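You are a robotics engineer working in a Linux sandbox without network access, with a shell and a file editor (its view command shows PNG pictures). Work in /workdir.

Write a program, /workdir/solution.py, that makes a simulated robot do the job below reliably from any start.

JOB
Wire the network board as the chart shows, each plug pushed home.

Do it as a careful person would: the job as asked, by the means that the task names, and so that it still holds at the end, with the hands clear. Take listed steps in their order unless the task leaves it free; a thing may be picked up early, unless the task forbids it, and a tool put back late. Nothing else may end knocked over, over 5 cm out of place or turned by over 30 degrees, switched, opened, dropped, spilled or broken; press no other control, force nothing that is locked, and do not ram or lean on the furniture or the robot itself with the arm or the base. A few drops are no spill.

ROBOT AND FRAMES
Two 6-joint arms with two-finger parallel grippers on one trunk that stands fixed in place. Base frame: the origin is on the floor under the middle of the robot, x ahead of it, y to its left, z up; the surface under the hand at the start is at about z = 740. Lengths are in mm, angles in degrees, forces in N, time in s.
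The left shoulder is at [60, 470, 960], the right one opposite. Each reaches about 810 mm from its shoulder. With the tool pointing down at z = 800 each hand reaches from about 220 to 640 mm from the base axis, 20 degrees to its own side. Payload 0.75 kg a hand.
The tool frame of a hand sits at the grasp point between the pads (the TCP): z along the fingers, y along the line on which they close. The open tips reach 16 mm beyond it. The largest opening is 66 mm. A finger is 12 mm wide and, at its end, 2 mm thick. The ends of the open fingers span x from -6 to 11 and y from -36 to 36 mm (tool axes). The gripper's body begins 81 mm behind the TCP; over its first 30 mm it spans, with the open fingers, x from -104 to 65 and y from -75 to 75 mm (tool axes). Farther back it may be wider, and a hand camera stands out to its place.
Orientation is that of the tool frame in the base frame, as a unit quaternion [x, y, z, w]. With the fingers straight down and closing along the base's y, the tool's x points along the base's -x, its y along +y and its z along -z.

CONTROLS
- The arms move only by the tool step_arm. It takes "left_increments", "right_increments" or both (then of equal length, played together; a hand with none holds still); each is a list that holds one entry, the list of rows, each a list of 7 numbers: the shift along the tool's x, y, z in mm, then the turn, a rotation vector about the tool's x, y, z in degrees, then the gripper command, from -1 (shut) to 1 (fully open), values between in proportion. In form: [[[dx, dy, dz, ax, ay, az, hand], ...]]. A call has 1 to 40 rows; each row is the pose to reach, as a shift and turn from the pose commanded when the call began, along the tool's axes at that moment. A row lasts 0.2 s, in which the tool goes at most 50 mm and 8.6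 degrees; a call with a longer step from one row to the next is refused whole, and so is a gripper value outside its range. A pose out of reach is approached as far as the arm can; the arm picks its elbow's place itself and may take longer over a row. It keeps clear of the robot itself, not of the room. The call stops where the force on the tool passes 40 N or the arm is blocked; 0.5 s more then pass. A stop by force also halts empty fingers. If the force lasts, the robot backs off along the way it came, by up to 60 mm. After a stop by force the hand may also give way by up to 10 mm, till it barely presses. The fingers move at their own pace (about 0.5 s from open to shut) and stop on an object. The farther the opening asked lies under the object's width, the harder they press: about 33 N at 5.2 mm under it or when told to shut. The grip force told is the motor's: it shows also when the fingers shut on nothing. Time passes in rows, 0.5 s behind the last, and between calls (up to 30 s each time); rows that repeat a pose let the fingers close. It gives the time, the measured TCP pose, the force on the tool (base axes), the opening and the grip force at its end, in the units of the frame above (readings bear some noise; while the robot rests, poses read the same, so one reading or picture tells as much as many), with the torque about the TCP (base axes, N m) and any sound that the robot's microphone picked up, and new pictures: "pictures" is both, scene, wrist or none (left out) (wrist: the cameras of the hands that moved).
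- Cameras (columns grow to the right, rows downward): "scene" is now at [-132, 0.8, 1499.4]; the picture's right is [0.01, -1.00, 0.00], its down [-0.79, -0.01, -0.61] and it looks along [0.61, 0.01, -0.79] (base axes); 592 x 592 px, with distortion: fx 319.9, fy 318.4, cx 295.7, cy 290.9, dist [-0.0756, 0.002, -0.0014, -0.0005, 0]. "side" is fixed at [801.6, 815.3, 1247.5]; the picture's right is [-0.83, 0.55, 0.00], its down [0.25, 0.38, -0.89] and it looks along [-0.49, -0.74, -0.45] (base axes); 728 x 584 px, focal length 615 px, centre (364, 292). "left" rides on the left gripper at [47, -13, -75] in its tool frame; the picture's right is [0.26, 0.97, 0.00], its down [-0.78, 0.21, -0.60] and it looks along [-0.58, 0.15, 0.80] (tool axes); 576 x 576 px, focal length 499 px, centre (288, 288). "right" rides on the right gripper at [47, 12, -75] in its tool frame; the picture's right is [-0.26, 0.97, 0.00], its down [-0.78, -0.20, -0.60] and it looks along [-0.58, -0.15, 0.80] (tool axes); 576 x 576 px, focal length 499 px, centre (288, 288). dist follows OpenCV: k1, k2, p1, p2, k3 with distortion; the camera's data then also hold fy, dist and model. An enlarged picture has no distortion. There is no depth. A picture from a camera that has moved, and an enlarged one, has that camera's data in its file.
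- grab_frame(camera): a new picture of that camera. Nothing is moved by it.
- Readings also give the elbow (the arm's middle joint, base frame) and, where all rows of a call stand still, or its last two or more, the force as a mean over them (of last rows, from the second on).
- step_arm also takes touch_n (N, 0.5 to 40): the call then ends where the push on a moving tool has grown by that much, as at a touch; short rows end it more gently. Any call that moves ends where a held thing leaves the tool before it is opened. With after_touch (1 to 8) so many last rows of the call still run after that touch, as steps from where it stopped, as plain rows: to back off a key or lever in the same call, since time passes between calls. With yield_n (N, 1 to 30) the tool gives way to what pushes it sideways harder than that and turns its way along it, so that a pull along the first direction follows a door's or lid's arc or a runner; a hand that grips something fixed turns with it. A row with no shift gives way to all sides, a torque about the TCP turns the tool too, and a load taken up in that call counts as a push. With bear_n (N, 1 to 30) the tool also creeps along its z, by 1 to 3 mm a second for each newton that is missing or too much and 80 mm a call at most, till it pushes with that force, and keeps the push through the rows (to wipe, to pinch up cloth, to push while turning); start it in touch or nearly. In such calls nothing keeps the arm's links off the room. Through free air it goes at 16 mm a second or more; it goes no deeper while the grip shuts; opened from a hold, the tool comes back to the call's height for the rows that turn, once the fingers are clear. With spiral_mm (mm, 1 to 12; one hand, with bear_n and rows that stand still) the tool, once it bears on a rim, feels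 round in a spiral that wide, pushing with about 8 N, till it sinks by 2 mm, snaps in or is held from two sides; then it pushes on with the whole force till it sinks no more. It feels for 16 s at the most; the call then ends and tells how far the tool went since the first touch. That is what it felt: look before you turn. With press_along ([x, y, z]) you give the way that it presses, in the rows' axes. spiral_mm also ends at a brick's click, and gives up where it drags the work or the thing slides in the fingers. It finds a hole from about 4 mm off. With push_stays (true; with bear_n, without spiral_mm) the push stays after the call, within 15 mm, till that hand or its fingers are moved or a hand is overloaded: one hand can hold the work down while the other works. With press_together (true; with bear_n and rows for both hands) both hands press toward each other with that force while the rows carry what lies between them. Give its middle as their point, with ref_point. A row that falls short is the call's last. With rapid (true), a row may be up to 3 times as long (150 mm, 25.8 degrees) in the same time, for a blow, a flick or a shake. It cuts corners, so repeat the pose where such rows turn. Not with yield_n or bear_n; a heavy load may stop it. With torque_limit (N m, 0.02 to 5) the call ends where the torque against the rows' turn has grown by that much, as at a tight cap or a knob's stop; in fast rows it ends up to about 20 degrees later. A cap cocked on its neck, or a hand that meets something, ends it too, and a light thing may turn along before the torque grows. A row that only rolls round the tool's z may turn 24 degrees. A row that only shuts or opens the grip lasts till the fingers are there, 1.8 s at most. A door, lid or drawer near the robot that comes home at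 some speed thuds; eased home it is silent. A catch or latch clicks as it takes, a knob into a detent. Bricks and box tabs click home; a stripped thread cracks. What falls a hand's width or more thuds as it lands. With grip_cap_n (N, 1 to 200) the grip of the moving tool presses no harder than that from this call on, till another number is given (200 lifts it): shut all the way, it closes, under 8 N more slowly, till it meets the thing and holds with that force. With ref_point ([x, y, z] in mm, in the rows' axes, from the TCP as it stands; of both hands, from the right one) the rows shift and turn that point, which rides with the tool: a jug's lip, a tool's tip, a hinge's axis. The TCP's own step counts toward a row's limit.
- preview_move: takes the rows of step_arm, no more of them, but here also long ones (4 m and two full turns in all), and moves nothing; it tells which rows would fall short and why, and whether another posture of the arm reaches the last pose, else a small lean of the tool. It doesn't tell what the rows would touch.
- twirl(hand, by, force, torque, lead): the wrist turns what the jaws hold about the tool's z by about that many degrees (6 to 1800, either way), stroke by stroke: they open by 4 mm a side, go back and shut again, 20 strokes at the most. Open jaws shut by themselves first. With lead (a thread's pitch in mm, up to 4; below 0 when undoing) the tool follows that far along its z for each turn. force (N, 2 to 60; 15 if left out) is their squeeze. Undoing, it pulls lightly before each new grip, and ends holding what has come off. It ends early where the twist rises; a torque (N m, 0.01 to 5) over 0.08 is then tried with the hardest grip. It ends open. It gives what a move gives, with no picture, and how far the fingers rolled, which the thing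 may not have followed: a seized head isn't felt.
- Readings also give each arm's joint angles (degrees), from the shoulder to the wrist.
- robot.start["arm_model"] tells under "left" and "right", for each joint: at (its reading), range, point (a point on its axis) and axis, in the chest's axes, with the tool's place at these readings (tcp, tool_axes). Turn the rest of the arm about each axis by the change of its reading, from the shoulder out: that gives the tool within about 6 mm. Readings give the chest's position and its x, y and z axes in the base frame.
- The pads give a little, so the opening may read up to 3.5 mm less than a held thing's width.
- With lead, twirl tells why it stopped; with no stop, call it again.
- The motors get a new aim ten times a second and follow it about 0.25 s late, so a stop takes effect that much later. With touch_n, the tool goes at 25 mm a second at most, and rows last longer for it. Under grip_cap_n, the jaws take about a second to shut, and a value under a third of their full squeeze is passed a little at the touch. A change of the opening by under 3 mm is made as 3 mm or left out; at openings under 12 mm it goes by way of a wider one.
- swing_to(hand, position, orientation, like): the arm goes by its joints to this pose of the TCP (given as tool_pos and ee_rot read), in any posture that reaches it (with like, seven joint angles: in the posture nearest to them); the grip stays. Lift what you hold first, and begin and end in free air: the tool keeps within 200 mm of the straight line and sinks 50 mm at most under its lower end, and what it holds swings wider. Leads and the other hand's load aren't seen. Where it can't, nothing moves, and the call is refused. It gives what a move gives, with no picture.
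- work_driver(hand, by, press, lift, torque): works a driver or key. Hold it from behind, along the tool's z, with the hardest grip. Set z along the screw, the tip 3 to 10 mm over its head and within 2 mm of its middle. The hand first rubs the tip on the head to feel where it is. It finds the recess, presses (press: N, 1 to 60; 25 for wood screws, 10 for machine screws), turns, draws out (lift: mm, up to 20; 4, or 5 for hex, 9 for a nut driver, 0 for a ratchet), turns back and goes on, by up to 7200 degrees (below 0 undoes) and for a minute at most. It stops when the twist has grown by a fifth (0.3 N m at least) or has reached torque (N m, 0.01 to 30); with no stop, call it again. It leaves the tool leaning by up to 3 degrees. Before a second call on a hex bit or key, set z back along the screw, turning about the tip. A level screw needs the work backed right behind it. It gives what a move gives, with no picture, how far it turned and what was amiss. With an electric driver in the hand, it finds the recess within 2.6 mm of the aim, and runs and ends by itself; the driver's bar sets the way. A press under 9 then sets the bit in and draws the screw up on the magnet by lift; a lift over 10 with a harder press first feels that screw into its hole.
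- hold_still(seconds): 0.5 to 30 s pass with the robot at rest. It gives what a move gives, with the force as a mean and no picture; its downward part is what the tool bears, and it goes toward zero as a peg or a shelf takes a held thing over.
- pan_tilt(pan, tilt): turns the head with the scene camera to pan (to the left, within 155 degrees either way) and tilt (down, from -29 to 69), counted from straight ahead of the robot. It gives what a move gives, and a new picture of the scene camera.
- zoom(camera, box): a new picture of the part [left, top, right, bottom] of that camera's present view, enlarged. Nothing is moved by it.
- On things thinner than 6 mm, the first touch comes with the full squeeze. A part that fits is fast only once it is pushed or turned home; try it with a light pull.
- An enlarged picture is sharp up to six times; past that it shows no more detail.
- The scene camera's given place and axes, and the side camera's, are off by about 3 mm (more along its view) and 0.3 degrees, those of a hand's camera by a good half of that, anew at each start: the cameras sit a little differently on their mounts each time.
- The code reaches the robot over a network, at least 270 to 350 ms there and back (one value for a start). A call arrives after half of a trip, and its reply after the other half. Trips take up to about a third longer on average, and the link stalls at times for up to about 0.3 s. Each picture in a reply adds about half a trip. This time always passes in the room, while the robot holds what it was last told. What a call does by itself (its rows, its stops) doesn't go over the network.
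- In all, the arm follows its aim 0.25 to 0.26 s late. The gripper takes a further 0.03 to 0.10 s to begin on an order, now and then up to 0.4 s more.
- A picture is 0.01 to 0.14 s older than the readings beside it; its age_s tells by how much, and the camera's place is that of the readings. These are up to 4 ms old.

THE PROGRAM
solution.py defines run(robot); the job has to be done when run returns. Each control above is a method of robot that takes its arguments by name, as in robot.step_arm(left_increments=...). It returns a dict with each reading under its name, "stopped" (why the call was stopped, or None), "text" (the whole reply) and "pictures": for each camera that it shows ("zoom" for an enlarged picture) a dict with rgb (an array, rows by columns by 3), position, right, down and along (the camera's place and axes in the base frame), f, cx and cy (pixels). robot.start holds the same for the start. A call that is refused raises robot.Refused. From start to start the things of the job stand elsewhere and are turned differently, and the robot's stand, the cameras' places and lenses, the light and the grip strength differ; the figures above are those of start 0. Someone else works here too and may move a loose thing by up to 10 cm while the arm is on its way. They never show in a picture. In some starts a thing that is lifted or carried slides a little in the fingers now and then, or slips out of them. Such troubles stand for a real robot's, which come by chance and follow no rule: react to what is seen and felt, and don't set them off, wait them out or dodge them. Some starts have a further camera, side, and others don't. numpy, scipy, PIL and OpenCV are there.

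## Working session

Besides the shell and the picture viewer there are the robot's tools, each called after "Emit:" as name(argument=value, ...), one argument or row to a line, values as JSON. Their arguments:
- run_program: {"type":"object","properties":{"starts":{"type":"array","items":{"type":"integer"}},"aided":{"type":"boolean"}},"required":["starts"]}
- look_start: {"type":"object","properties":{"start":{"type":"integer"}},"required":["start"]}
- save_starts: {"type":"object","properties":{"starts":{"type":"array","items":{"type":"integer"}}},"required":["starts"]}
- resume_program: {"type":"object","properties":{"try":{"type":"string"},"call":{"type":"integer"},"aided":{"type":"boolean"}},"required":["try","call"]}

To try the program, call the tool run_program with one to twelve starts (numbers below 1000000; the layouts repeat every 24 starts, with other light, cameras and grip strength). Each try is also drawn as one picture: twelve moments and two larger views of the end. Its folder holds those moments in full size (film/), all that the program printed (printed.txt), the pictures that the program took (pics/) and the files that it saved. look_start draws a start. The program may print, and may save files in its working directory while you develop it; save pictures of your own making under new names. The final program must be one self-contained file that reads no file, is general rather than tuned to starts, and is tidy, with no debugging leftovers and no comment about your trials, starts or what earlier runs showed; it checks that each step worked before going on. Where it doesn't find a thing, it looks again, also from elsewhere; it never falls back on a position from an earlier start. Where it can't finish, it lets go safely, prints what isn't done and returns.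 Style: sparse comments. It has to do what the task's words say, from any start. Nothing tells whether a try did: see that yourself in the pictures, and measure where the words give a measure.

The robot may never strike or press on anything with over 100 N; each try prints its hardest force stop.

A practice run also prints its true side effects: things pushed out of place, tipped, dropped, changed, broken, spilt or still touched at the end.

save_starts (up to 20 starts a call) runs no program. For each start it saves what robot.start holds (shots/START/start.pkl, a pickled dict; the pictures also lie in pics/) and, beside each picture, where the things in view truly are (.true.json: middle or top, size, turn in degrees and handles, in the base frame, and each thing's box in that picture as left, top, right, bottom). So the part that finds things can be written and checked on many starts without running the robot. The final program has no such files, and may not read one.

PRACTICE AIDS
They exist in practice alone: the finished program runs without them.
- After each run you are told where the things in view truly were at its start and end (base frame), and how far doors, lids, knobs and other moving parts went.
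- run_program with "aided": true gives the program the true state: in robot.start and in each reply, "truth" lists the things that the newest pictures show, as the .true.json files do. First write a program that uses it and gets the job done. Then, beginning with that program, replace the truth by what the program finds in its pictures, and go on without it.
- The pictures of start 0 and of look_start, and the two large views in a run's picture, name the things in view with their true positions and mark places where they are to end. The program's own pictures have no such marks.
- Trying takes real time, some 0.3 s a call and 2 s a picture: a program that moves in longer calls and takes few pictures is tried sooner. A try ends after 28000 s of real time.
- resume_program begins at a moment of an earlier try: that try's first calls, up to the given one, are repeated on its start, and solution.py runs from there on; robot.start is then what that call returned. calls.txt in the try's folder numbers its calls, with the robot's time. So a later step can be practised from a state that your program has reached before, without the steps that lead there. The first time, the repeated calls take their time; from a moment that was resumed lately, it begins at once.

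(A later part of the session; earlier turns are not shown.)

```bash
cd /workdir && cat src/e_skills.py
```

```text
# ---------------------------------------------------------------- handling plugs

ROCKING = (0, 5, 5, -5, -5, 5, 5, -5, -5, 0, 0, 0)


def park(arm):
    rest = shift(320, 430 * arm.outward, 1000) @ aim(0, 0)
    lift(arm, TABLE_Z + 125)
    if norm(untwist(inverse(rest) @ arm.pose)) > 30:
        arm.travel(rest, pace=45)


def touch_down(arm, tool):
    """Goes down to the pose, or till the hand touches something; tells whether it did."""
    try:
        arm.glide(tool, pace=3, touch_n=5)
    except Setback:
        return True
    return False


def settle(arm, tool, within, tries=3):
    for _ in range(tries):
        arm.glide(tool, pace=5)
        if norm(arm.pose[:3, 3] - tool[:3, 3]) < within or arm.read("force")[2] > 10:
            break


def locate(views, shape, guess, reach, spread, rolls=(0,), yaws=(0,)):
    """Fits a plug to hand pictures, starting within reach (pixels) of the guess in the last of them."""
    view, middle = views[-1], shift(-shape.body / 2)
    field, fits = gradients(view, 2), []
    for roll in rolls:
        def place(x):
            return guess @ middle @ twist(x) @ turn(x=roll) @ inverse(middle)

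        starts = []
        for yaw in yaws:
            in_camera = inverse(view.pose) @ place([0, 0, 0, 0, 0, yaw])
            score, moved = slide(view, field, shape.edges(view, in_camera), in_camera, reach)
            move = np.r_[moved / view.focal * (in_camera @ middle)[2, 3], 0] @ view.pose[:3, :3].T @ guess[:3, :3]
            starts.append((score, [*move, 0, 0, yaw]))
        fits.append(Fit(views, shape.edges, place, spread, max(starts)[1], (8, 6, 4, 3, 3), noise=2.5))
    best = max(fits, key=Fit.support)
    note('locate', cams=[v.pose for v in views], plug=best.pose, guess=guess, net=shape is NETWORK)  #D
    log('  locate', [round(f.support(), 2) for f in fits], [round(best.support(k), 2) for k in range(3)], len(best.hit), ypr(inverse(guess) @ best.pose))  #D
    return best


class Load:
    """A plug in an arm's fingers; `held` is its pose in the tool frame."""

    def __init__(self, arm, shape, pose):
        self.arm, self.shape, self.held = arm, shape, inverse(arm.pose) @ pose
        arm.load = self

    @property
    def pose(self):
        return self.arm.pose @ self.held

    @property
    def pitch(self):
        return np.degrees(np.arctan2(self.held[2, 0], -self.held[0, 0]))

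    @property
    def upright(self):
        """Whether the fingers hold it across the side that lies level in the socket."""
        return self.shape is POWER or 12.9 < self.arm.read("opening") < 14.8

    @property
    def rolls(self):
        """The turns about its own axis that agree with the fingers' opening."""
        if self.shape is POWER or self.arm.read("opening") < 14.8:
            return [90 if self.upright else 0]
        sides = self.shape.width, self.shape.height
        off_corner = np.degrees(np.arccos(min(1, (self.arm.read("opening") + PAD_GIVE) / norm(sides))))
        return [0, 90] + [way * (heading(sides) + off) for way in (1, -1) for off in (off_corner, -off_corner)]

    def tool(self, pose):
        return pose @ inverse(self.held)

    def feel(self):
        widest = self.shape.width if self.shape is POWER else norm((self.shape.width, self.shape.height))
        if not self.shape.width - 1.4 < self.arm.read("opening") + PAD_GIVE < widest + 1:
            raise Setback("the fingers do not hold the plug's body")

    def square(self):
        """Closing fingers centre the plug between them and turn it parallel to their pads."""
        middle = shift(-self.shape.body / 2)
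        x, _, z = (self.held @ middle)[:3, 3]
        self.held = shift(x, 0, z) @ inverse(aim(0, self.pitch)) @ inverse(middle)

    def check(self, view):
        """Measures how the plug sits, allowing for a slip, and masks it in the view; tells whether it shows."""
        self.feel()
        loose = 0.3 if len(self.rolls) == 1 else 8
        fit = locate([view], self.shape, self.pose, 6, [1, 0.3, 1, loose, 1, 0.3], self.rolls)
        slipped = locate([view], self.shape, self.pose, 30, [4, 0.3, 4, loose, 10, 0.3], self.rolls)
        if slipped.support() > fit.support() + 0.1:
            fit = slipped
        if fit.support() > 0.35:
            self.held = inverse(self.arm.pose) @ unroll(fit.pose, self.pose)[0]
        for _, outline in self.shape.hulls(view, inverse(view.pose) @ fit.pose):
            view.hide(outline)
        return fit.support() > 0.35


def unroll(pose, like):
    """A plug's pose turned about its axis to lie like another, and the roll that this takes away."""
    roll = heading((inverse(like) @ pose)[1:3, 1])
    return pose @ turn(x=-roll), roll


def grasp(arm, shape, pose, pitch, lean, opening=PICK_OPENING, behind=0, depth=None):
    """Finds the plug with the hand's camera and shuts the fingers on its body, or so far behind; gives its pose."""
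    def over(back, up):
        return level(pose, shape) @ turn(x=lean) @ shift(-back, 0, up) @ hold(shape, pitch, depth=depth)

    rolls = range(0, 180, 30) if shape is NETWORK else [0]
    arm.set_grip(PICK_OPENING + 8)
    views = [arm.travel(over(20, 100), over(20, 40), look=True, rest=1)]
    fit = locate(views, shape, pose, 60, [10, 10, 4, 10, 4, 12], rolls, (-12, 0, 12))
    if fit.support() < 0.4:
        raise Missing("the plug is not where it was seen")
    pose = level(fit.pose, shape)
    arm.set_grip(PICK_OPENING)
    views.append(arm.glide(over(2, 15), look=True, rest=1))
    fit = locate(views, shape, pose, 12, [3, 3, 4, 10, 5, 4], rolls)
    backward = locate(views, shape, fit.pose @ shift(-shape.body) @ turn(z=180), 6, [3, 3, 4, 10, 5, 4])
    if fit.support() < max(0.42, backward.support()):
        raise Missing("the plug does not lie as it was seen")
    pose = fit.pose
    if opening < PICK_OPENING:
        arm.set_grip(opening)
        settle(arm, over(behind, 12), 0.7)
    settle(arm, over(behind, -2 * (behind > 0)), 1.0)
    arm.jaws(0, rest=4)
    log('shut', arm.read('opening'), ypr(inverse(over(behind, 0)) @ arm.pose), ypr(pose))  #D
    return pose


def take_hold(arm, shape, pose):
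    load = Load(arm, shape, pose)
    load.square()
    load.feel()
    return load


def pick(arm, shape, *grip):
    load = take_hold(arm, shape, grasp(arm, shape, *grip))
    load.check(arm.glide(load.tool(load.pose @ shift(z=50)), pace=12, afresh=True, look=True, rest=1))
    return load


def lift(arm, height):
    if arm.pose[2, 3] < height - 10:
        arm.rise(height - arm.pose[2, 3])


def put_down(arm, tool):
    """Carries what the hand holds to this pose and lets go of it."""
    lift(arm, TABLE_Z + 90)
    arm.travel(shift(z=75) @ tool, shift(z=14) @ tool, pace=25)
    settle(arm, shift(z=2) @ tool, 2.0, 2)
    arm.jaws(PICK_OPENING)
    arm.rise(60)


def take_cable(arm, tool):
    arm.set_grip(PICK_OPENING)
    arm.travel(shift(z=100) @ tool, shift(z=15) @ tool)
    touch_down(arm, shift(z=-12) @ tool)
    arm.jaws(0, rest=4)
    lift_cable(arm)


def lift_cable(arm):
    arm.rise(30)
    log('cable', arm.read('opening'))  #D
    if arm.read("opening") < 1:
        raise Setback("the fingers missed the cable")


def regrip(load, pitch, way):
    """The other hand takes a network plug by its nose, turns it upright and hands it back."""
    arm, helper, shape = load.arm, load.arm.other, load.shape
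    meeting = shift(345, 40 * arm.outward, 880) @ turn(z=-110 * arm.outward)
    by_nose = shift(18) @ aim(180, 90) @ shift(-3)
    lift(arm, TABLE_Z + 100)
    load.check(arm.travel(load.tool(meeting), pace=25, look=True, rest=1))
    pose, loose = load.pose, 1 if len(load.rolls) == 1 else 10
    helper.set_grip(PICK_OPENING + 8)
    views = [helper.travel(pose @ shift(90, 0, 30) @ by_nose, pose @ shift(35) @ by_nose, look=True, rest=1)]
    pose, _ = unroll(locate(views, shape, pose, 50, [5, 5, 5, loose, 2, 1.5], load.rolls).pose, pose)
    helper.set_grip(PICK_OPENING)
    views.append(helper.glide(pose @ shift(12) @ by_nose, look=True, rest=1))
    fit = locate(views, shape, pose, 12, [3, 3, 3, loose, 1, 1], load.rolls)
    if fit.support() < 0.35:
        raise Setback("the other hand does not see the plug")
    pose, rolled = unroll(fit.pose, pose)
    roll = 90 * (way if abs(rolled) < 15 else np.sign(rolled)) - rolled
    by_nose = turn(x=(rolled + 45) % 90 - 45) @ by_nose
    log('rolled', rolled, roll, load.rolls)  #D
    if loose > 1:
        helper.glide(pose @ shift(14) @ by_nose)
    settle(helper, pose @ by_nose, 1.0)
    between = pose @ inverse(load.pose)
    helper.jaws(0, rest=4)
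    log('nose', helper.read('opening'), ypr(inverse(pose @ by_nose) @ helper.pose), arm.joints, helper.joints)  #D
    if helper.read("opening") < 4:
        raise Setback("the other hand missed the plug's nose")
    in_helper = inverse(helper.pose) @ between @ load.pose
    arm.jaws(PICK_OPENING + 8)
    steps = np.linspace(0, 1, 13)[1:]
    path = [helper.joints]
    for share in (1 - np.cos(np.pi * steps)) / 2:
        path.append(helper.solve(pose @ turn(x=roll * share) @ inverse(in_helper), path[-1]))
    helper.follow(path[1:])
    pose = inverse(between) @ helper.pose @ in_helper @ turn(x=-roll)
    by_body = hold(shape, pitch, depth=10)
    for _ in range(2):
        arm.set_grip(PICK_OPENING + 8)
        views = [arm.glide(pose @ shift(-4, 0, 16) @ by_body, look=True, rest=1)]
        pose = locate(views, shape, pose, 30, [3, 3, 3, 2 + loose / 2, 3, 3], [90]).pose @ turn(x=-90)
        views.append(arm.glide(pose @ by_body, look=True, rest=1))
        pose = locate(views, shape, pose, 8, [2, 2, 2, 2, 2, 2], [90]).pose @ turn(x=-90)
        settle(arm, pose @ by_body, 1.2, 2)
        arm.jaws(0, rest=4)
        log('regrip', arm.read('opening'), ypr(inverse(pose @ by_body) @ arm.pose), helper.joints)  #D
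        if arm.read("opening") > 10:
            break
    helper.jaws(PICK_OPENING)
    load = take_hold(arm, shape, pose)
    helper.glide(helper.pose @ shift(z=-70), pace=20, afresh=True)
    park(helper)
    return load


class Press:
    """Presses by commanding each soft joint beyond where it stands, as far as its share of the force asks."""

    def __init__(self, arm, point):
        self.arm, self.joints = arm, arm.joints
        _, axes, points = arm.chain(self.joints)
        self.levers = np.cross(axes, point - points) / 1000

    def command(self, force, joints=None):
        joints = self.joints if joints is None else joints
        return self.arm.chain(joints - self.arm.offsets + np.clip(GIVE * (self.levers @ force), -7, 7))[0]


def brace(arm, socket, pusher):
    """Sets the shut fingertips on a box, ready to hold the board against the pushing hand."""
    tool = brace_pose(arm, socket, pusher)
    if tool is None:
        raise Setback("there is no place to hold the board")
    arm.set_grip(0)
    arm.travel(shift(z=70) @ tool, shift(z=10) @ tool)
    if not touch_down(arm, shift(z=-25) @ tool):
        raise Setback("the box to lean on is not felt")
    log('brace', (arm.pose - tool)[:3, 3], carry(inverse(arm.rig.board), tool[:3, 3]), arm.joints)  #D
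    return Press(arm, (arm.pose @ FINGERTIP)[:3, 3])


def line_up(load, socket):
    """Brings the plug's nose into the socket's mouth; gives the socket's pose as this hand sees it."""
    arm, rig = load.arm, load.arm.rig
    target = push_pose(arm, rig.board, socket)
    for gap, rise, reach in ((30, 20, 24), (10, 0, 24), (4, 0, 0)):
        view = arm.glide(load.tool(target @ shift(-load.shape.nose - gap, 0, rise)), look=True, rest=1)
        if not load.check(view) and gap < 20:
            raise Setback("the plug is not seen in the fingers")
        if clearance(load.tool(target), load.shape.height, rig.board) < 0.5:
            raise Setback("the plug has slipped too far in the fingers")
        before = inverse(target) @ load.pose  #D
        fit = rig.sight_board(arm, view, reach)
        target = push_pose(arm, fit.pose if fit.support() > 0.3 else rig.board, socket)
        log('board', fit.support(), fit.support(socket), (fit.part == socket).sum(), ypr(before), ypr(inverse(target) @ load.pose))  #D
        note('ins', cam=arm.pose @ arm.mount, plug=load.pose @ turn(x=90), board=fit.pose, net=load.shape is NETWORK)  #D
        if gap < 20 and min(fit.support(), fit.support(socket) - 0.1) < 0.3:
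            raise Setback("the socket is not seen")
    settle(arm, load.tool(target @ shift(-load.shape.nose - 2)), 0.7, 4)
    arm.glide(load.tool(target @ shift(3 - load.shape.nose)), pace=2)
    return target


def push_home(load, target, holder):
    """Pushes harder and harder, against the other hand's pull, till the plug snaps in; gives the depth reached.
    Rocking the push up and down works it past the friction in the joints."""
    arm, rig, axis, snaps = load.arm, load.arm.rig, target[:3, 0], load.arm.rig.snaps
    pusher, trim, depth = Press(arm, target[:3, 3]), np.zeros(3), (inverse(target) @ load.pose)[0, 3]

    def press(rows):
        joints = arm.solve(load.tool(target @ shift(min(depth, 1))), pusher.joints)
        rig.play({arm: [pusher.command(axis * push + (trim + (0, 0, rock)) * min(1, push / 12), joints)
                        for push, rock in rows],
                  holder.arm: [holder.command((0, 0, -26) - axis * 0.6 * min(push, 34)) for push, _ in rows]})

    try:
        holder.arm.send([holder.command((0, 0, -force)) for force in (6, 12, 18, 24)])
        for force in (4, 8, 12, 15, 18, 21, 24, 27, 30, 33, 36, 39, 42):
            snapped = rig.snaps > snaps
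            press([(force - 3 * snapped, rock) for rock in ROCKING])
            depth, felt = (inverse(target) @ load.pose)[0, 3], arm.read("mean force")
            log('push', force, ypr(inverse(target) @ load.pose), felt.round(), trim.round(), (holder.arm.pose - holder.arm.chain(holder.joints)[0])[:3, 3].round(1), holder.arm.read('mean force').round())  #D
            if snapped or depth > 8 or (force >= 15 and depth < 1 - load.shape.nose):
                break
            if force < 22:
                trim = np.clip(trim + 0.3 * (felt - axis * (felt @ axis)), -5, 5)
        press([(push, 0) for push in np.linspace(force, 0, 6)[1:]])
        holder.arm.send([holder.command((0, 0, -force)) for force in (16, 8, 0)])
    except Setback as stop:
        print(f"the push was cut short: {stop}")
    rig.cover[12:, 12:] += np.diag([9, 9, 0.5])
    return depth


def insert(load, socket):
    """Pushes the held plug into the socket and lets go of it there."""
    arm, helper, rig, snaps = load.arm, load.arm.other, load.arm.rig, load.arm.rig.snaps
    lift(arm, TABLE_Z + 90)
    for reach in (24, 60):
        target = push_pose(arm, rig.board, socket)
        view = arm.travel(load.tool(target @ shift(-70, 0, 45)), pace=25, look=True, rest=1)
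        load.check(view)
        fit = rig.sight_board(arm, view, reach)
        log('first sight', fit.support())  #D
        holder = brace(helper, socket, load.tool(target))
        target = line_up(load, socket)
        if push_home(load, target, holder) > 4 - load.shape.nose or rig.snaps > snaps:
            return leave_socket(arm)
        arm.glide(shift(*-35 * target[:3, 0]) @ arm.pose, pace=4, afresh=True)
        helper.rise(30)
    raise Setback("the plug does not enter the socket")


def push_again(arm, shape, socket, pitch):
    """Takes hold of a plug that sticks in its socket and pushes it on."""
    target = push_pose(arm, arm.rig.board, socket)
    holder = brace(arm.other, socket, target @ hold(shape, pitch))
    load = take_hold(arm, shape, grasp(arm, shape, target @ shift(-4), pitch, unroll(target, arm.rig.board)[1], depth=8))
    push_home(load, rigid(target[:3, :3], load.pose[:3, 3]) @ shift(3), holder)
    leave_socket(arm)


def leave_socket(arm):
    arm.jaws(PICK_OPENING)
    arm.glide(shift(-15, 0, 40) @ arm.pose, afresh=True)
    arm.other.rise(30)
```

```bash
cd /workdir && cat src/g_job.py
```

```text
# ---------------------------------------------------------------- the job

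SOCKET_NAMES = ("modem 9 V", "modem LAN", "router WAN", "router 12 V", "router LAN 1", "router LAN 2",
                "battery 9 V", "battery 12 V", "battery 5 V", "drive LAN", "drive 5 V", "hub LAN")
# The wiring chart: each lead's colour with its left and right socket, and a rank that keeps loose leads uncovered.
WIRES = {("black", 3, 7): 0, ("green", 5, 11): 8, ("yellow", 4, 9): 8, ("blue", 1, 2): 12,
         ("black", 0, 6): 26, ("black", 8, 10): 36}
HEAD_ANGLES = ((0, 52), (0, 52), (5, 56), (-5, 47))
Step = namedtuple("Step", "cost wire name plug action")


def rightful_socket(plug, lead, left, right):
    """The socket for this plug with which the lead does not cross itself."""
    apart = lead[-1].middle - lead[0].middle
    ahead = lead[0].pose[:3, 0] + lead[-1].pose[:3, 0] if abs(apart[1]) < 150 else (1, 0, 0)
    return left if (np.cross(ahead, apart)[2] < 0) == (plug is lead[0]) else right


def resting_place(chart, arm, grip, taker, yaw, tether):
    """The tool's pose for laying a plug down clear of the leads, heading about yaw, well within the taker's reach."""
    board = arm.rig.board
    poses = np.array([shift(x, y, TABLE_Z + 7) @ turn(z=yaw + more)
                      for x in range(260, 480, 12) for y in range(-330, 331, 15) for more in (-40, -20, 0, 20, 40)])
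    at, ahead = poses[:, :3, 3], poses[:, :3, 0]
    room = ndimage.distance_transform_edt((chart.clutter < 0.5) & (chart.seen > 0.5)).astype(np.float32)
    room = np.min([on_map(room, at - back * ahead) for back in (-5, 12, 30)], 0)
    cost = (6 * ramp(room, 35, 5) + 8 * ramp(taker.spare(poses @ hold(POWER, 30)), 120, -120)
            + np.abs(wrap(heading(ahead.T) - yaw)) / 30 + 2 * ramp(carry(inverse(board), at)[:, 0], -130, -70))
    near_edge = ramp((at - 100 * ahead)[:, 0], 280, 180) + ramp(at[:, 0], 310, 260)
    if tether is None:
        cost += 3 * near_edge
    else:
        cost += near_edge + 30 * ramp(norm(at - tether.middle), CABLE_LENGTH - 90, CABLE_LENGTH + 60)
    tools = (poses @ grip)[np.argsort(cost)]
    for tool in tools[arm.spare(tools) > 15][:300]:
        if clearance(tool, PICK_OPENING, board) > 8 and can_reach(arm, tool, shift(z=75) @ tool):
            log('rest at', ypr(tool @ inverse(grip)))  #D
            return tool
    raise Setback("there is no place to lay the plug down")


class Job:
    def __init__(self, robot):
        self.rig = Rig(robot)
        self.place = self.chart = self.wire = None
        self.leads, self.refuted, self.seated = [], [], {}
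        self.entered, self.snapped, self.ready = set(), set(), set()
        self.tries = Counter()

    def calibrate(self, arm):
        """Learns the camera's mount and the joints' offsets from three looks at the board."""
        rig, sound = self.rig, []
        arm.set_grip(66)
        for x, y, z, yaw, pitch in ((-100, 200, 110, 0, 25), (-100, 270, 110, -30, 25), (-70, 130, 80, 5, 35)):
            tool = rig.board @ shift(x, y * arm.outward, z) @ aim(yaw * arm.outward, pitch)
            if can_reach(arm, tool):
                arm.travel(tool, look=True, rest=1)
                if sound or arm.find_mount():
                    sound.append(rig.sight_board(arm, arm.view(rig.now["pictures"][arm.side]), 80).support() > 0.45)
        log('calibrate', arm.side, sound, arm.offsets, rig.state[12:])  #D
        park(arm)
        if sum(sound) < 2:
            raise Setback(f"the {arm.side} hand's camera does not see the board")
        self.ready.add(arm)

    def track_board(self, views):
        place, support = find_board(views, *([] if self.place is None else [self.place]))
        log('board seen', place, support, self.rig.state[12:])  #D
        if support < 0.4:
            raise Setback("the board is not seen")
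        if self.place is None:
            self.rig.state[12:] = self.place = place
        elif (np.abs(place - self.place) > (3, 3, 0.5)).any():
            self.rig.state[12:] += place - self.place
            self.rig.cover[12:, 12:] += np.diag([9, 9, 0.3])
            self.place = place

    def hand_views(self):
        """Looks with the hands' cameras at the strip of table that the robot hides from its head."""
        views = []
        for arm in self.rig.arms:
            arm.set_grip(66)
            for y in (480, 310, 140):
                tool = shift(290, y * arm.outward, 920) @ aim(-105 * arm.outward, -10)
                if can_reach(arm, tool):
                    views.append(arm.travel(tool, look=True, rest=1))
            park(arm)
        return views

    def survey(self, attempt=0):
        """Finds the board, checks the seated plugs and pairs up the loose ones; later attempts look from elsewhere."""
        rig = self.rig
        views = scene_views(rig, *HEAD_ANGLES[attempt % len(HEAD_ANGLES)])
        self.track_board(views)
        for arm in rig.arms:
            if arm not in self.ready:
                self.calibrate(arm)
        for view in views:
            view.pose = shift(*rig.state[12:14] - self.place[:2]) @ view.pose
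        close = self.hand_views() if attempt else []
        for view in views + close:
            for pose, blocks in ((shift(5), PLATE), (rig.board, BOARD_BLOCKS), (rig.board @ shift(25), BASKET)):
                hide_blocks(view, pose, blocks)
        self.chart = chart = Chart(views, close)
        ends = [Plug(colour, socket_pose(rig.board, socket), socket=socket)
                for colour, *sockets in WIRES for socket in sockets if socket in self.entered]
        self.seated = {plug.socket: plug for plug in ends if chart.shows_cable(plug)}
        leads = []
        for colour in chart.layers:
            wires = [self.ends(wire) for wire in WIRES if wire[0] == colour]
            finished, begun = [ends for ends in wires if len(ends) == 2], [ends[0] for ends in wires if len(ends) == 1]
            if len(finished) < len(wires):
                leads += find_leads(chart, colour, len(wires) - len(finished), finished, begun, self.leads, self.refuted)
        self.leads = leads
        debug_survey(self)  #D

    def ends(self, wire):
        return [self.seated[socket] for socket in wire[1:] if socket in self.seated]

    def open_wires(self):
        return [wire for wire in WIRES if not set(wire[1:]) <= self.snapped & set(self.seated)]

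    def take(self, plug, arm, pitch, lean):
        crowded = self.chart.crowding(plug.pose @ shift(-13), plug.shape.height / 2 + 5) > 0.12
        opening = PICK_OPENING if not crowded else 15 if plug.shape is POWER else 23
        return pick(arm, plug.shape, self.chart.true_pose(plug), pitch, lean, opening)

    def plug_in(self, plug, socket, arm, pitches, pitch, lean, way):
        load = self.take(plug, arm, pitch, lean)
        for _ in range(2):
            if plug.shape is NETWORK and not (load.upright and min(pitches) - 4 < load.pitch < max(pitches) + 4):
                load = regrip(load, pitches[0], way)
        if not load.upright:
            raise Setback("the plug could not be turned upright")
        self.push(socket, partial(insert, load, socket))
        plug.pose = socket_pose(self.rig.board, socket)

    def push(self, socket, action):
        """Runs an action that leaves a plug in the socket, and notes whether it was heard to snap home."""
        snaps = self.rig.snaps
        self.snapped.discard(socket)
        try:
            action()
            self.entered.add(socket)
        except Missing:
            self.entered.discard(socket)
            raise
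        finally:
            if self.rig.snaps > snaps:
                self.snapped.add(socket)
                self.entered.add(socket)

    def tow(self, plug, arm, pitch, lean, taker, tether, behind):
        """Moves a plug, held by its body or just behind it, to where the arm that is to push it in can take it."""
        yaw = np.clip(plug.yaw, -70, 70) if taker is arm else 75 * taker.outward
        grip = shift(-behind) @ hold(plug.shape, pitch)
        tool = resting_place(self.chart, arm, shift(z=plug.shape.height / 2 - 7) @ grip, taker, yaw, tether)
        if behind:
            grasp(arm, plug.shape, self.chart.true_pose(plug), pitch, lean, 13, behind)
            lift_cable(arm)
        else:
            self.take(plug, arm, pitch, lean)
        put_down(arm, tool)
        plug.pose = tool @ inverse(grip)

    def drag(self, course, taker, tether):
        """Draws a plug that cannot be gripped into the open by its cable; the course begins at that plug."""
        for index in range(2, len(course) - 15):
            yaw = heading(course[index - 1] - course[index + 1])
            pose = shift(*course[index], TABLE_Z + 7) @ turn(z=yaw)
            if on_map(self.chart.clutter * self.chart.seen, course[index]) < 0.5 or self.chart.crowding(pose, 9) > 0.05:
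                continue
            for arm, flip, pitch in product((taker, taker.other), (0, 180), (10, 30)):
                grip = aim(flip, pitch) @ inverse(FINGERTIP)
                tool = pose @ shift(z=-7) @ grip
                if clearance(tool, PICK_OPENING, self.rig.board) > 8 and can_reach(arm, tool, shift(z=100) @ tool):
                    ahead = min(25 + index * Trace.STEP, 90)
                    goal = resting_place(self.chart, arm, shift(-ahead, 0, -4) @ grip, taker,
                                         yaw - np.clip(yaw - np.clip(yaw, -70, 70), -90, 90), tether)
                    take_cable(arm, tool)
                    return put_down(arm, goal)
        raise Setback("the cable offers no free place to grip")

    def let_go(self):
        """Empties both hands, laying down a plug that is held, and takes them out of the way."""
        for arm in sorted(self.rig.arms, key=lambda arm: arm.load is not None):
            load, arm.load = arm.load, None
            if load and arm.read("opening") > 2 and arm.pose[2, 3] > TABLE_Z + 30:
                arm.glide(load.tool(load.pose @ shift(-20)), afresh=True)
                grip = hold(load.shape, np.clip(load.pitch, -30, 45))
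                put_down(arm, resting_place(self.chart, arm, grip, arm, 0, next(iter(self.ends(self.wire)), None)))
            if arm.grip == -1:
                arm.jaws(PICK_OPENING)
            if hands_apart(arm.pose, arm.other.pose) < 60:
                arm.glide(arm.pose @ shift(z=-60), pace=15, afresh=True)
            park(arm)

    def moves(self, plug, socket, mate, tether):
        """The ways (cost, name, action) to bring this plug nearer to its socket."""
        pushers, moves = find_pushers(self.rig, socket), []
        if not pushers:
            return []
        taker = next(iter(pushers))
        crowd = 20 * self.chart.crowding(plug.pose @ shift(-13), plug.shape.height / 2 + 6)
        for arm, pitches in pushers.items():
            for cost, *grip in grips(arm, plug.shape, plug.pose, pitches if plug.shape is POWER else REGRIP_PITCHES)[:1]:
                moves.append((crowd + cost / 4 + (arm is not taker), f"plug in {arm.side}",
                              partial(self.plug_in, plug, socket, arm, pitches, *grip, 1 if socket > mate else -1)))
        detour = 6 if moves else 0
        if plug.shape is NETWORK and tether is None and abs(SOCKET_Y[socket]) > abs(SOCKET_Y[mate]) and moves:
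            return []  # the inner end goes first, or the cable would not reach to where the hands meet
        behind = plug.shape.tail - 10
        by_cable = 6 + 5 * self.chart.crowding(plug.pose @ shift(-plug.shape.tail), 7)
        for arm, (name, back, dear) in product(self.rig.arms, (("tow", 0, detour + crowd), ("pull", behind, by_cable))):
            for cost, *grip in grips(arm, plug.shape, plug.pose @ shift(-back), TOW_PITCHES)[:1]:
                moves.append((dear + cost / 4, name, partial(self.tow, plug, arm, *grip, taker, tether, back)))
        return moves + [(9, "drag", partial(self.drag, plug.cable, taker, tether))]

    def steps(self, wire):
        """All that could be done next for this wire."""
        colour, left, right = wire
        ends = self.ends(wire)
        rank = -8 if ends or wire == self.wire else WIRES[wire]
        for end in ends:
            for arm, pitches in find_pushers(self.rig, end.socket).items() if end.socket not in self.snapped else ():
                action = partial(push_again, arm, end.shape, end.socket, pitches[0])
                yield Step(rank - 6, wire, (end.socket, f"push {arm.side}"), None, partial(self.push, end.socket, action))
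        tether = ends[0] if ends else None
        leads = [lead for lead in self.leads if lead[0].colour == colour]
        if len(ends) == 2 or (not ends and any(lead[0].socket is not None for lead in leads)):
            return
        leads = [lead for lead in leads if tether in (None, lead[0])]
        farthest = max((plug.middle[0] for lead in leads for plug in lead), default=0)
        for lead in leads:
            above = [other for other in WIRES if rank >= 0 and self.chart.lies_under(lead[0], other[0])]
            base = max([rank + 2 * bool(above)] + [WIRES[other] + 2 for other in above if other in self.open_wires()])
            base += (farthest - max(plug.middle[0] for plug in lead)) / (30 if rank <= 0 else 60)
            for plug, socket in product(lead, (left, right)):
                if plug is tether or socket in self.seated:
                    continue
                order = 0 if tether else 3 * (socket == left) + 7 * (socket != rightful_socket(plug, lead, left, right))
                for cost, name, action in self.moves(plug, socket, left + right - socket, tether):
                    yield Step(base + order + cost, wire, (socket, name), plug, action)
            if lead == [tether]:
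                socket = left + right - tether.socket
                for taker in list(find_pushers(self.rig, socket))[:1]:
                    yield Step(rank + 6, wire, (socket, "drag"), None, partial(self.drag, tether.cable[::-1], taker, tether))
        yield Step(rank + (16 if any(len(lead) == 2 for lead in leads) else 3), wire, (left, "look"), None, None)

    def work(self):
        """Surveys the table and takes the cheapest step, over and over; what has been tried grows dearer."""
        attempt = 0
        for _ in range(70):
            step = None
            try:
                self.let_go()
                self.survey(attempt)
                steps = [step for wire in self.open_wires() for step in self.steps(wire)]
                if not steps:
                    return
                step = min(steps, key=lambda step: step.cost + 3.5 * self.tries[step.name])
                log('=====', *step.name, step.cost, self.tries[step.name], step.plug and ypr(step.plug.pose)[[0, 1, 3]].round(), step.action and [getattr(a, 'side', a) for a in step.action.args if isinstance(a, (int, Arm))])  #D
                self.wire = step.wire
                self.tries[step.name] += 1
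                attempt = 0 if step.action else self.tries[step.name]
                if step.action:
                    step.action()
                if attempt != 1:
                    self.refuted = []
            except Setback as setback:
                print(f"trying again: {setback}")
                if step is None:
                    attempt += 1
                elif isinstance(setback, Missing) and step.plug:
                    self.refuted.append(step.plug)
                log('SETBACK', setback)  #D
                self.tries['all'] += 1  #D
                if self.tries['all'] > 7: return  #D


def run(robot):
    job = Job(robot)
    job.work()
    try:
        job.let_go()
    except Setback as setback:
        print(f"the hands could not be cleared: {setback}")
    for colour, left, right in job.open_wires():
        print(f"not done: the {colour} lead from {SOCKET_NAMES[left]} to {SOCKET_NAMES[right]}")
    print(f"{len(job.snapped & set(job.seated))} of {len(SOCKET_NAMES)} plugs are home")
```

```bash
cd /workdir && cat src/c_arm.py src/d_plan.py
```

```text
# ---------------------------------------------------------------- the arms

JOINTS = [0, 1, 3, 4, 5, 6]
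WRIST = shift(z=-200)
PLAY = np.array([0.28, 0.5, 0.3, 0.1, 0.1, 0.08])  # degrees by which friction makes each joint trail
GIVE = np.array([0.78, 0.25, 0.215, 1.1, 0.5, 1.0])  # degrees per newton metre
STRAIGHT = 12  # a wrist bent by fewer degrees may leave this zone turned either way
OFFSET_SPREAD = np.array([1.2, 0.8, 0.9, 3.5, 1.8, 2.5])


class Setback(Exception):
    """A step did not work; it may be tried again."""


class Missing(Setback):
    """A closer look shows no plug where one was expected."""


def aim(yaw, pitch):
    """The hand pointing down, then leaning forward by pitch toward the heading yaw."""
    return turn(z=yaw) @ turn(y=180 - pitch)


class Arm:
    """One arm. Poses are where the hand truly is: the readings corrected by the rig's joint offsets."""

    def __init__(self, rig, side):
        self.rig, self.side = rig, side
        self.outward = 1 if side == "left" else -1
        self.slot = slice(0, 6) if side == "left" else slice(6, 12)
        model = rig.now["arm_model"][side]
        self.chest = rigid(np.array(rig.now["chest axes"]).T, rig.now["chest position"])
        self.zero, self.limits, self.points, self.axes = (
            np.array(model[key], float)[JOINTS] for key in ("at", "range", "point", "axis"))
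        self.tip = rigid(Rotation.from_matrix(np.array(model["tool_axes"]).T).as_matrix(), model["tcp"])
        self.shoulder = carry(self.chest, self.points[0])
        self.command, self.lead, self.grip, self.load = self.reading, np.zeros(6), 1.0, None
        self.mount = inverse(self.reading) @ View(rig.now["pictures"][side]).pose

    def read(self, name):
        return np.array(self.rig.now[f"{self.side}_{name}"], float)

    @property
    def reading(self):
        return rigid(Rotation.from_quat(self.read("ee_rot")).as_matrix(), self.read("tool_pos"))

    @property
    def other(self):
        return self.rig.right if self.side == "left" else self.rig.left

    @property
    def offsets(self):
        return self.rig.state[self.slot]

    @property
    def joints(self):
        return self.solve(self.reading, self.read("joint angles")[JOINTS]) + self.offsets

    @property
    def pose(self):
        return self.chain(self.joints)[0]

    def chain(self, joints):
        """The tool's pose, and each joint's axis and a point on it."""
        pose, axes, points = self.chest, [], []
        for axis, point, angle in zip(self.axes, self.points, joints - self.zero):
            axes.append(pose[:3, :3] @ axis)
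            points.append(carry(pose, point))
            spin = cv2.Rodrigues(axis * np.radians(angle))[0]
            pose = pose @ rigid(spin, point - spin @ point)
        return pose @ self.tip, np.array(axes), np.array(points)

    def radial(self, pose):
        """The level line from the shoulder to the wrist."""
        return ((pose @ WRIST)[:3, 3] - self.shoulder) * (1, 1, 0)

    def spare(self, pose):
        """About how much farther the arm could reach."""
        return 590 - norm((pose @ WRIST)[..., :3, 3] - self.shoulder)

    def solve(self, pose, joints):
        """The joint angles nearest to the given ones that reach the pose, as far as it can be reached."""
        joints = np.array(joints, float)
        for _ in range(25):
            now, axes, points = self.chain(joints)
            wrist = (now @ WRIST)[:3, 3]
            miss = np.r_[(pose @ WRIST)[:3, 3] - wrist, 5 * untwist(pose @ inverse(now))[3:]]
            if norm(miss) < 0.05:
                break
            slope = np.vstack([np.radians(np.cross(axes, wrist - points)).T, 5 * axes.T])
            step = np.linalg.solve(slope.T @ slope + 0.01 * np.eye(6), slope.T @ miss).reshape(2, 3)
            joints += (step / np.maximum(1, norm(step) / 40)[:, None]).ravel()
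            joints[2] = np.clip(joints[2], 20, 175)
        return joints

    def posture(self, pose):
        """The joint angles for a pose, with the wrist turned the easier way; None if out of reach."""
        joints = self.solve(pose, (30, 10, 110, 0, 50, 30))
        ways = [wrap(joints), wrap(joints * (1, 1, 1, 1, -1, 1) + (0, 0, 0, 180, 0, 180))]
        ways = [way for way in ways if (way > self.limits[:, 0] + 6).all() and (way < self.limits[:, 1] - 6).all()]
        if not ways or joints[1] < -30 or norm(untwist(inverse(pose) @ self.chain(joints)[0])) > 1:
            return None
        return min(ways, key=lambda way: abs(way[3]) + 0.3 * abs(way[5]))

    def path(self, start, goal, pace):
        """Joint angles, row by row, that ease the tool along a line, bent outward where the arm would fold up."""
        ends = [self.chain(joints)[0] for joints in (start, goal)]
        here, there = (pose[:3, 3] for pose in ends)
        least = min(330, *(norm(self.radial(pose)) for pose in ends))
        count = int(np.ceil(1.6 * max(norm(there - here) / pace, norm(goal - start) / 8, 0.1)))
        rows = []
        for share in (1 - np.cos(np.linspace(0, np.pi, count + 1)[1:])) / 2:
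            joints = start + share * (goal - start)
            for _ in range(4):
                pose, axes, points = self.chain(joints)
                slope = np.radians(np.cross(axes, pose[:3, 3] - points))[:3]
                miss = here + share * (there - here) - pose[:3, 3]
                radial = self.radial(shift(*miss) @ pose)
                miss += unit(radial) * max(0, least - norm(radial))
                joints[:3] += np.linalg.solve(slope @ slope.T + 0.3 * np.eye(3), slope @ miss)
            rows.append(joints)
        return rows

    def send(self, commands, look=False, rest=0, **options):
        """Plays commanded poses, then rests for so many rows; gives the hand camera's view if asked."""
        self.rig.play({self: commands + ([self.command] + commands)[-1:] * rest}, look, **options)
        return self.view(self.rig.now["pictures"][self.side]) if look else None

    def swing(self, joints):
        """A short move by the joints."""
        pose = self.chain(joints - self.offsets)[0]
        self.rig.call("swing_to", hand=self.side, position=pose[:3, 3].tolist(),
                      orientation=Rotation.from_matrix(pose[:3, :3]).as_quat().tolist(),
                      like=np.insert(joints - self.offsets, 2, 0).tolist())
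        self.command = pose
        self.rig.check()

    def follow(self, path, afresh=False, **options):
        """Moves along joint angles, leading each joint by its play in the way that it is going."""
        last = self.joints
        bias = self.solve(self.command, last - self.offsets) + self.offsets - last - self.lead
        commands = []
        for row, joints in enumerate(path):
            self.lead, last = np.clip(self.lead + 5 * (joints - last), -PLAY, PLAY), joints
            kept = 1 - (row + 1) / len(path) if afresh else 1
            commands.append(self.chain(joints - self.offsets + self.lead + kept * bias)[0])
        return self.send(commands, **options)

    def glide(self, pose, pace=8.0, **options):
        """A short move that keeps the arm's posture."""
        start = self.joints
        return self.follow(self.path(start, self.solve(pose, start), pace), **options)

    def travel(self, *poses, pace=35.0, **options):
        """A long move through free air, by way of these poses; it swings across the straight wrist."""
        path = [self.joints]
        for pose in poses:
            goal = self.posture(pose)
            if goal is None:
                raise Setback(f"the {self.side} arm cannot reach {pose[:3, 3].round()}")
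            path += self.path(path[-1], goal, pace)
        rows = []
        for last, joints in zip(path, path[1:]):
            if abs(last[4]) < STRAIGHT and (abs(joints[4]) >= STRAIGHT or joints is path[-1]):
                self.follow(rows, afresh=True)
                self.swing(joints)
                rows = []
            elif abs(last[4]) >= STRAIGHT:
                rows.append(joints)
        return self.follow(rows, afresh=True, **options)

    def rise(self, height, **options):
        return self.glide(shift(z=height) @ self.pose, pace=15, afresh=True, **options)

        self.load = None
        self.grip = float(np.clip(opening / 33 - 1, -1, 1))

    def jaws(self, opening, rest=3, **options):
        self.set_grip(opening)
        return self.send([], rest=rest, **options)

    def view(self, picture):
        view, pose = View(picture), self.pose
        view.pose = pose @ self.mount
        hide_fingers(view, pose, self.read("opening"))
        return view

    def find_mount(self):
        """Finds from the fingers' outline where the camera sits on the hand."""
        view = View(self.rig.now["pictures"][self.side])
        view.pose, edges = np.eye(4), finger_edges(self.read("opening"))
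        field, in_camera = gradients(view, 2), inverse(self.mount)
        rough = search(view, field, edges, in_camera, [0], range(-6, 7, 2), 40)
        start = np.r_[carry(in_camera, FINGER[1]) - carry(rough, FINGER[1]), 0, 0, 0]
        fit = Fit([view], lambda *_: edges, lambda x: inverse(twist(x)) @ in_camera,
                  [1.6] * 3 + [0.17] * 3, start, (12, 8, 6, 4, 3, 2))
        if fit.support() > 0.7:
            self.mount = inverse(fit.pose)
        return fit.support() > 0.7


class Rig:
    """The robot, with a Kalman filter over both arms' joint offsets and the board's place and heading."""

    def __init__(self, robot):
        self.robot, self.now, self.snaps = robot, robot.start, 0
        self.state = np.zeros(15)
        self.cover = np.diag(np.r_[OFFSET_SPREAD, OFFSET_SPREAD, 6, 6, 0.5] ** 2)
        self.arms = self.left, self.right = Arm(self, "left"), Arm(self, "right")

    def call(self, control, **arguments):
        try:
            reply = getattr(self.robot, control)(**arguments)
        except self.robot.Refused as refusal:
            raise Setback(f"{control} was refused: {refusal}") from refusal
        if "left_tool_pos" in reply:
            self.now = reply
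        self.snaps += sum(line.startswith("heard") and "snap" in line for line in reply["text"].splitlines())
        return reply

    def play(self, commands, look=False, **options):
        """Plays the commanded poses of one arm or both, split into as many rows and calls as the robot asks."""
        rows = [[arm.command for arm in commands]]
        for poses in zip(*commands.values()):
            moves = [(last, untwist(inverse(last) @ pose)) for last, pose in zip(rows[-1], poses)]
            count = 1 + int(max(max(norm(step[:3]) / 45, norm(step[3:]) / 8) for _, step in moves))
            rows += [[last @ twist(step * (k + 1) / count) for last, step in moves] for k in range(count)]
        for first in range(1, len(rows), 40):
            batch = dict(zip(commands, zip(*rows[first:first + 40])))
            for arm, poses in batch.items():
                options[f"{arm.side}_increments"] = [[[*untwist(inverse(arm.command) @ pose).tolist(), arm.grip]
                                                      for pose in poses]]
            self.call("step_arm", pictures="wrist" if look and first + 40 >= len(rows) else "none", **options)
            for arm, poses in batch.items():
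                arm.command = poses[-1]
            self.check()

    def check(self):
        """After a stop, both arms are commanded to where they stand."""
        if self.now["stopped"] or "out of reach" in self.now["text"]:
            for arm in self.arms:
                arm.command = arm.reading
            raise Setback(self.now["stopped"] or "a pose was out of reach")

    @property
    def board(self):
        return board_pose(self.state[12:])

    def sight_board(self, arm, view, reach=0):
        """Fits the board in a hand's picture, searching within reach (pixels), and learns from a sound fit."""
        readings = arm.joints - arm.offsets

        def in_camera(change):
            state = self.state + change[:15]
            hand = arm.chain(readings + state[arm.slot])[0] @ twist(change[15:])
            return inverse(hand @ arm.mount) @ board_pose(state[12:])

        expected = in_camera(np.zeros(21))
        slope = np.stack([untwist(in_camera(0.01 * e) @ inverse(expected)) / 0.01 for e in np.eye(21)], 1)
        drift = np.r_[np.zeros(12), 0.2, 0.2, 0.03, 0.3, 0.3, 0.3, 0.2, 0.2, 0.2]
        drift[arm.slot] = 0.06 * OFFSET_SPREAD
        cover = np.pad(self.cover, (0, 6)) + np.diag(drift ** 2)
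        root = np.linalg.cholesky(slope @ cover @ slope.T)
        starts = [expected]
        if reach:
            field, doubt = gradients(view, 2), np.linspace(-reach, reach, 11)
            rough = search(view, field, BOARD, expected, 0.1 * doubt, 0.18 * doubt[1::2], reach)
            starts.append(search(view, field, BOARD, rough, (-1, 0, 1), (-4, 0, 4), 14))
        fit = max((Fit([view], lambda *_: BOARD, lambda x: view.pose @ twist(root @ x) @ expected, np.ones(6),
                       np.linalg.solve(root, untwist(rough @ inverse(expected))), (10, 8, 6, 4, 3, 2), noise=1.5)
                   for rough in starts), key=Fit.support)
        if fit.support() > 0.45:
            gain = np.linalg.solve(root, slope @ cover).T
            self.state = self.state + (gain @ fit.x)[:15]
            self.cover = (cover - gain @ (np.eye(6) - np.linalg.inv(fit.certainty + np.eye(6))) @ gain.T)[:15, :15]
            fit.pose = arm.pose @ arm.mount @ inverse(view.pose) @ fit.pose
        return fit


# ---------------------------------------------------------------- choosing grips

PICK_OPENING = 28
PAD_GIVE = 1.25  # the opening reads this much less than the width of what is held
PUSH_PITCHES = (30, 35, 40, 45, 25)
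REGRIP_PITCHES = (30, 20, 10, 40)
TOW_PITCHES = (30, 40, 20, 10, 0, -15, -30)
FINGERTIP = shift(8, 0, 16)
PLATE = np.array([[(-500, -900, 790), (180, 900, 829)]])
BASKET = np.array([[(5, 350, -50), (300, 700, 80)]])
BOARD_BLOCKS = np.array([[(-1, -335, -50), (139, 335, 14)], [(105, 24, -50), (139, 204, 150)]]
                        + [[(0, right, -50), (depth, left, height)] for left, right, height, depth, *_ in BOXES])


def hand_points(opening):
    fingers = [(x, side * (opening / 2 + thick), z) for side in (1, -1) for z, thick, span in (
        (16, 2, (-2, 9)), (2, 8, (-7, 12)), (-12, 15, (-13, 15)), (-28, 22, (-21, 20)),
        (-45, 29, (-31, 0, 31)), (-60, 29, (-31, 0, 31))) for x in span]
    rail = [(x, y, z) for x in (-25, 28) for y in np.linspace(-76, 76, 9) for z in (-74, -100)]
    cameras = [(x, y, z) for y in (-25, 0, 25)
               for x, z in ((61, -78), (50, -72), (-118, -115), (-108, -96), (-75, -110), (-75, -140))]
    wrist = [(x, y, z) for x in (-30, 25) for y in (-30, 30) for z in (-130, -165, -200, -235)]
    return np.array(fingers + rail + cameras + wrist)


def gap_to(blocks, points):
    outside = np.maximum(blocks[:, 0] - points[:, None], points[:, None] - blocks[:, 1])
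    return (norm(np.maximum(outside, 0)) + np.minimum(outside.max(-1), 0)).min()


def clearance(tool, opening, board):
    """How far the hand stays from the board, from what stands beside it and from the robot's own plate."""
    points = carry(tool, hand_points(opening))
    above_leads = points[hand_points(opening)[:, 2] < -50, 2].min() - TABLE_Z - 15
    return min(above_leads, gap_to(PLATE, points), gap_to(np.r_[BOARD_BLOCKS, BASKET], carry(inverse(board), points)))


def hands_apart(tool, other):
    return cKDTree(carry(tool, hand_points(15))).query(carry(other, hand_points(15)))[0].min()


def level(pose, shape):
    """A plug's pose without its tilt and roll, the middle of its body kept in place."""
    return shift(*carry(pose, (-shape.body / 2, 0, 0))) @ turn(z=heading(pose[:3, 0])) @ shift(shape.body / 2)


def hold(shape, pitch, lean=0, depth=None):
    """The tool in the plug's frame; with no depth given, the fingertips go as deep as the table lets them."""
    if depth is None:
        tilt = np.radians(pitch)
        depth = (5.4 - abs(lean) / 10 - 5.3 * abs(np.sin(tilt))) / np.cos(tilt)
    return shift(-shape.body / 2 - 1) @ turn(x=lean) @ aim(0, pitch) @ shift(-3, 0, depth - 16)


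def can_reach(arm, *tools):
    return all(arm.spare(tool) > -30 and arm.posture(tool) is not None for tool in tools)


def push_pose(arm, board, socket):
    """The plug's pose in the socket; a round one goes in rolled toward the shoulder if the arm is short of reach."""
    pose = socket_pose(board, socket)
    short = 25 - arm.spare(pose @ shift(30) @ hold(POWER, 30))
    return pose if socket in NETWORK_SOCKETS else pose @ turn(x=-arm.outward * np.clip(short / 2.2, 0, 26))


def push_pitches(arm, shape, socket):
    """The pitches of the hand with which this arm can push a plug into the socket."""
    tools = {pitch: socket @ shift(30) @ hold(shape, pitch) for pitch in PUSH_PITCHES}
    return [pitch for pitch, tool in tools.items() if can_reach(arm, tool) and arm.posture(tool)[2] > 32]


def grips(arm, shape, pose, pitches):
    """The ways (cost, pitch, lean) in which this arm can take a plug off the table, best first."""
    found, pose = [], level(pose, shape)
    for rank, pitch in enumerate(pitches):
        for lean in (0, 8, -8, 16, -16, 24, -24):
            tool = pose @ hold(shape, pitch, lean)
            gap = clearance(tool, PICK_OPENING, arm.rig.board)
            if gap > 2 and can_reach(arm, tool, pose @ turn(x=lean) @ shift(-20, 0, 40) @ hold(shape, pitch)):
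                _, _, elbow, _, wrist, _ = arm.posture(tool)
                cost = rank + abs(lean) / 4 + max(0, 10 - gap) + max(0, 15 - abs(wrist)) / 2 + max(0, 45 - elbow) / 2
                found.append((cost, pitch, lean))
                if gap > 10:
                    break
    return sorted(found)


def brace_pose(arm, socket, pusher):
    """Where this arm's fingertips press on a box, as near to the socket as the pushing hand allows."""
    spots = [(45, y, height) for left, right, height, *_ in BOXES for y in np.arange(right + 22, left - 21, 10)]
    for spot in sorted(spots, key=lambda spot: abs(spot[1] - SOCKET_Y[socket])):
        point = carry(arm.rig.board, spot)
        yaw = heading(point - arm.shoulder)
        for pitch in (20, 30, 40):
            tool = shift(*point) @ aim(yaw, pitch) @ inverse(FINGERTIP)
            if ((spot[1] - SOCKET_Y[socket]) * arm.outward > 100 and can_reach(arm, tool)
                    and (arm.posture(tool)[[2, 4]] > (40, 15)).all() and hands_apart(tool, pusher) > 45
                    and clearance(shift(z=20) @ tool, 0, arm.rig.board) > 15):
                return tool
    return None


def find_pushers(rig, socket):
    """The arms that can push a plug into this socket while the other holds the board, with their pitches."""
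    shape, pushers = NETWORK if socket in NETWORK_SOCKETS else POWER, {}
    for arm in sorted(rig.arms, key=lambda arm: norm(socket_pose(rig.board, socket)[:3, 3] - arm.shoulder)):
        target = push_pose(arm, rig.board, socket)
        pitches = push_pitches(arm, shape, target)
        if pitches and brace_pose(arm.other, socket, target @ hold(shape, pitches[0])) is not None:
            pushers[arm] = pitches
    return pushers
```

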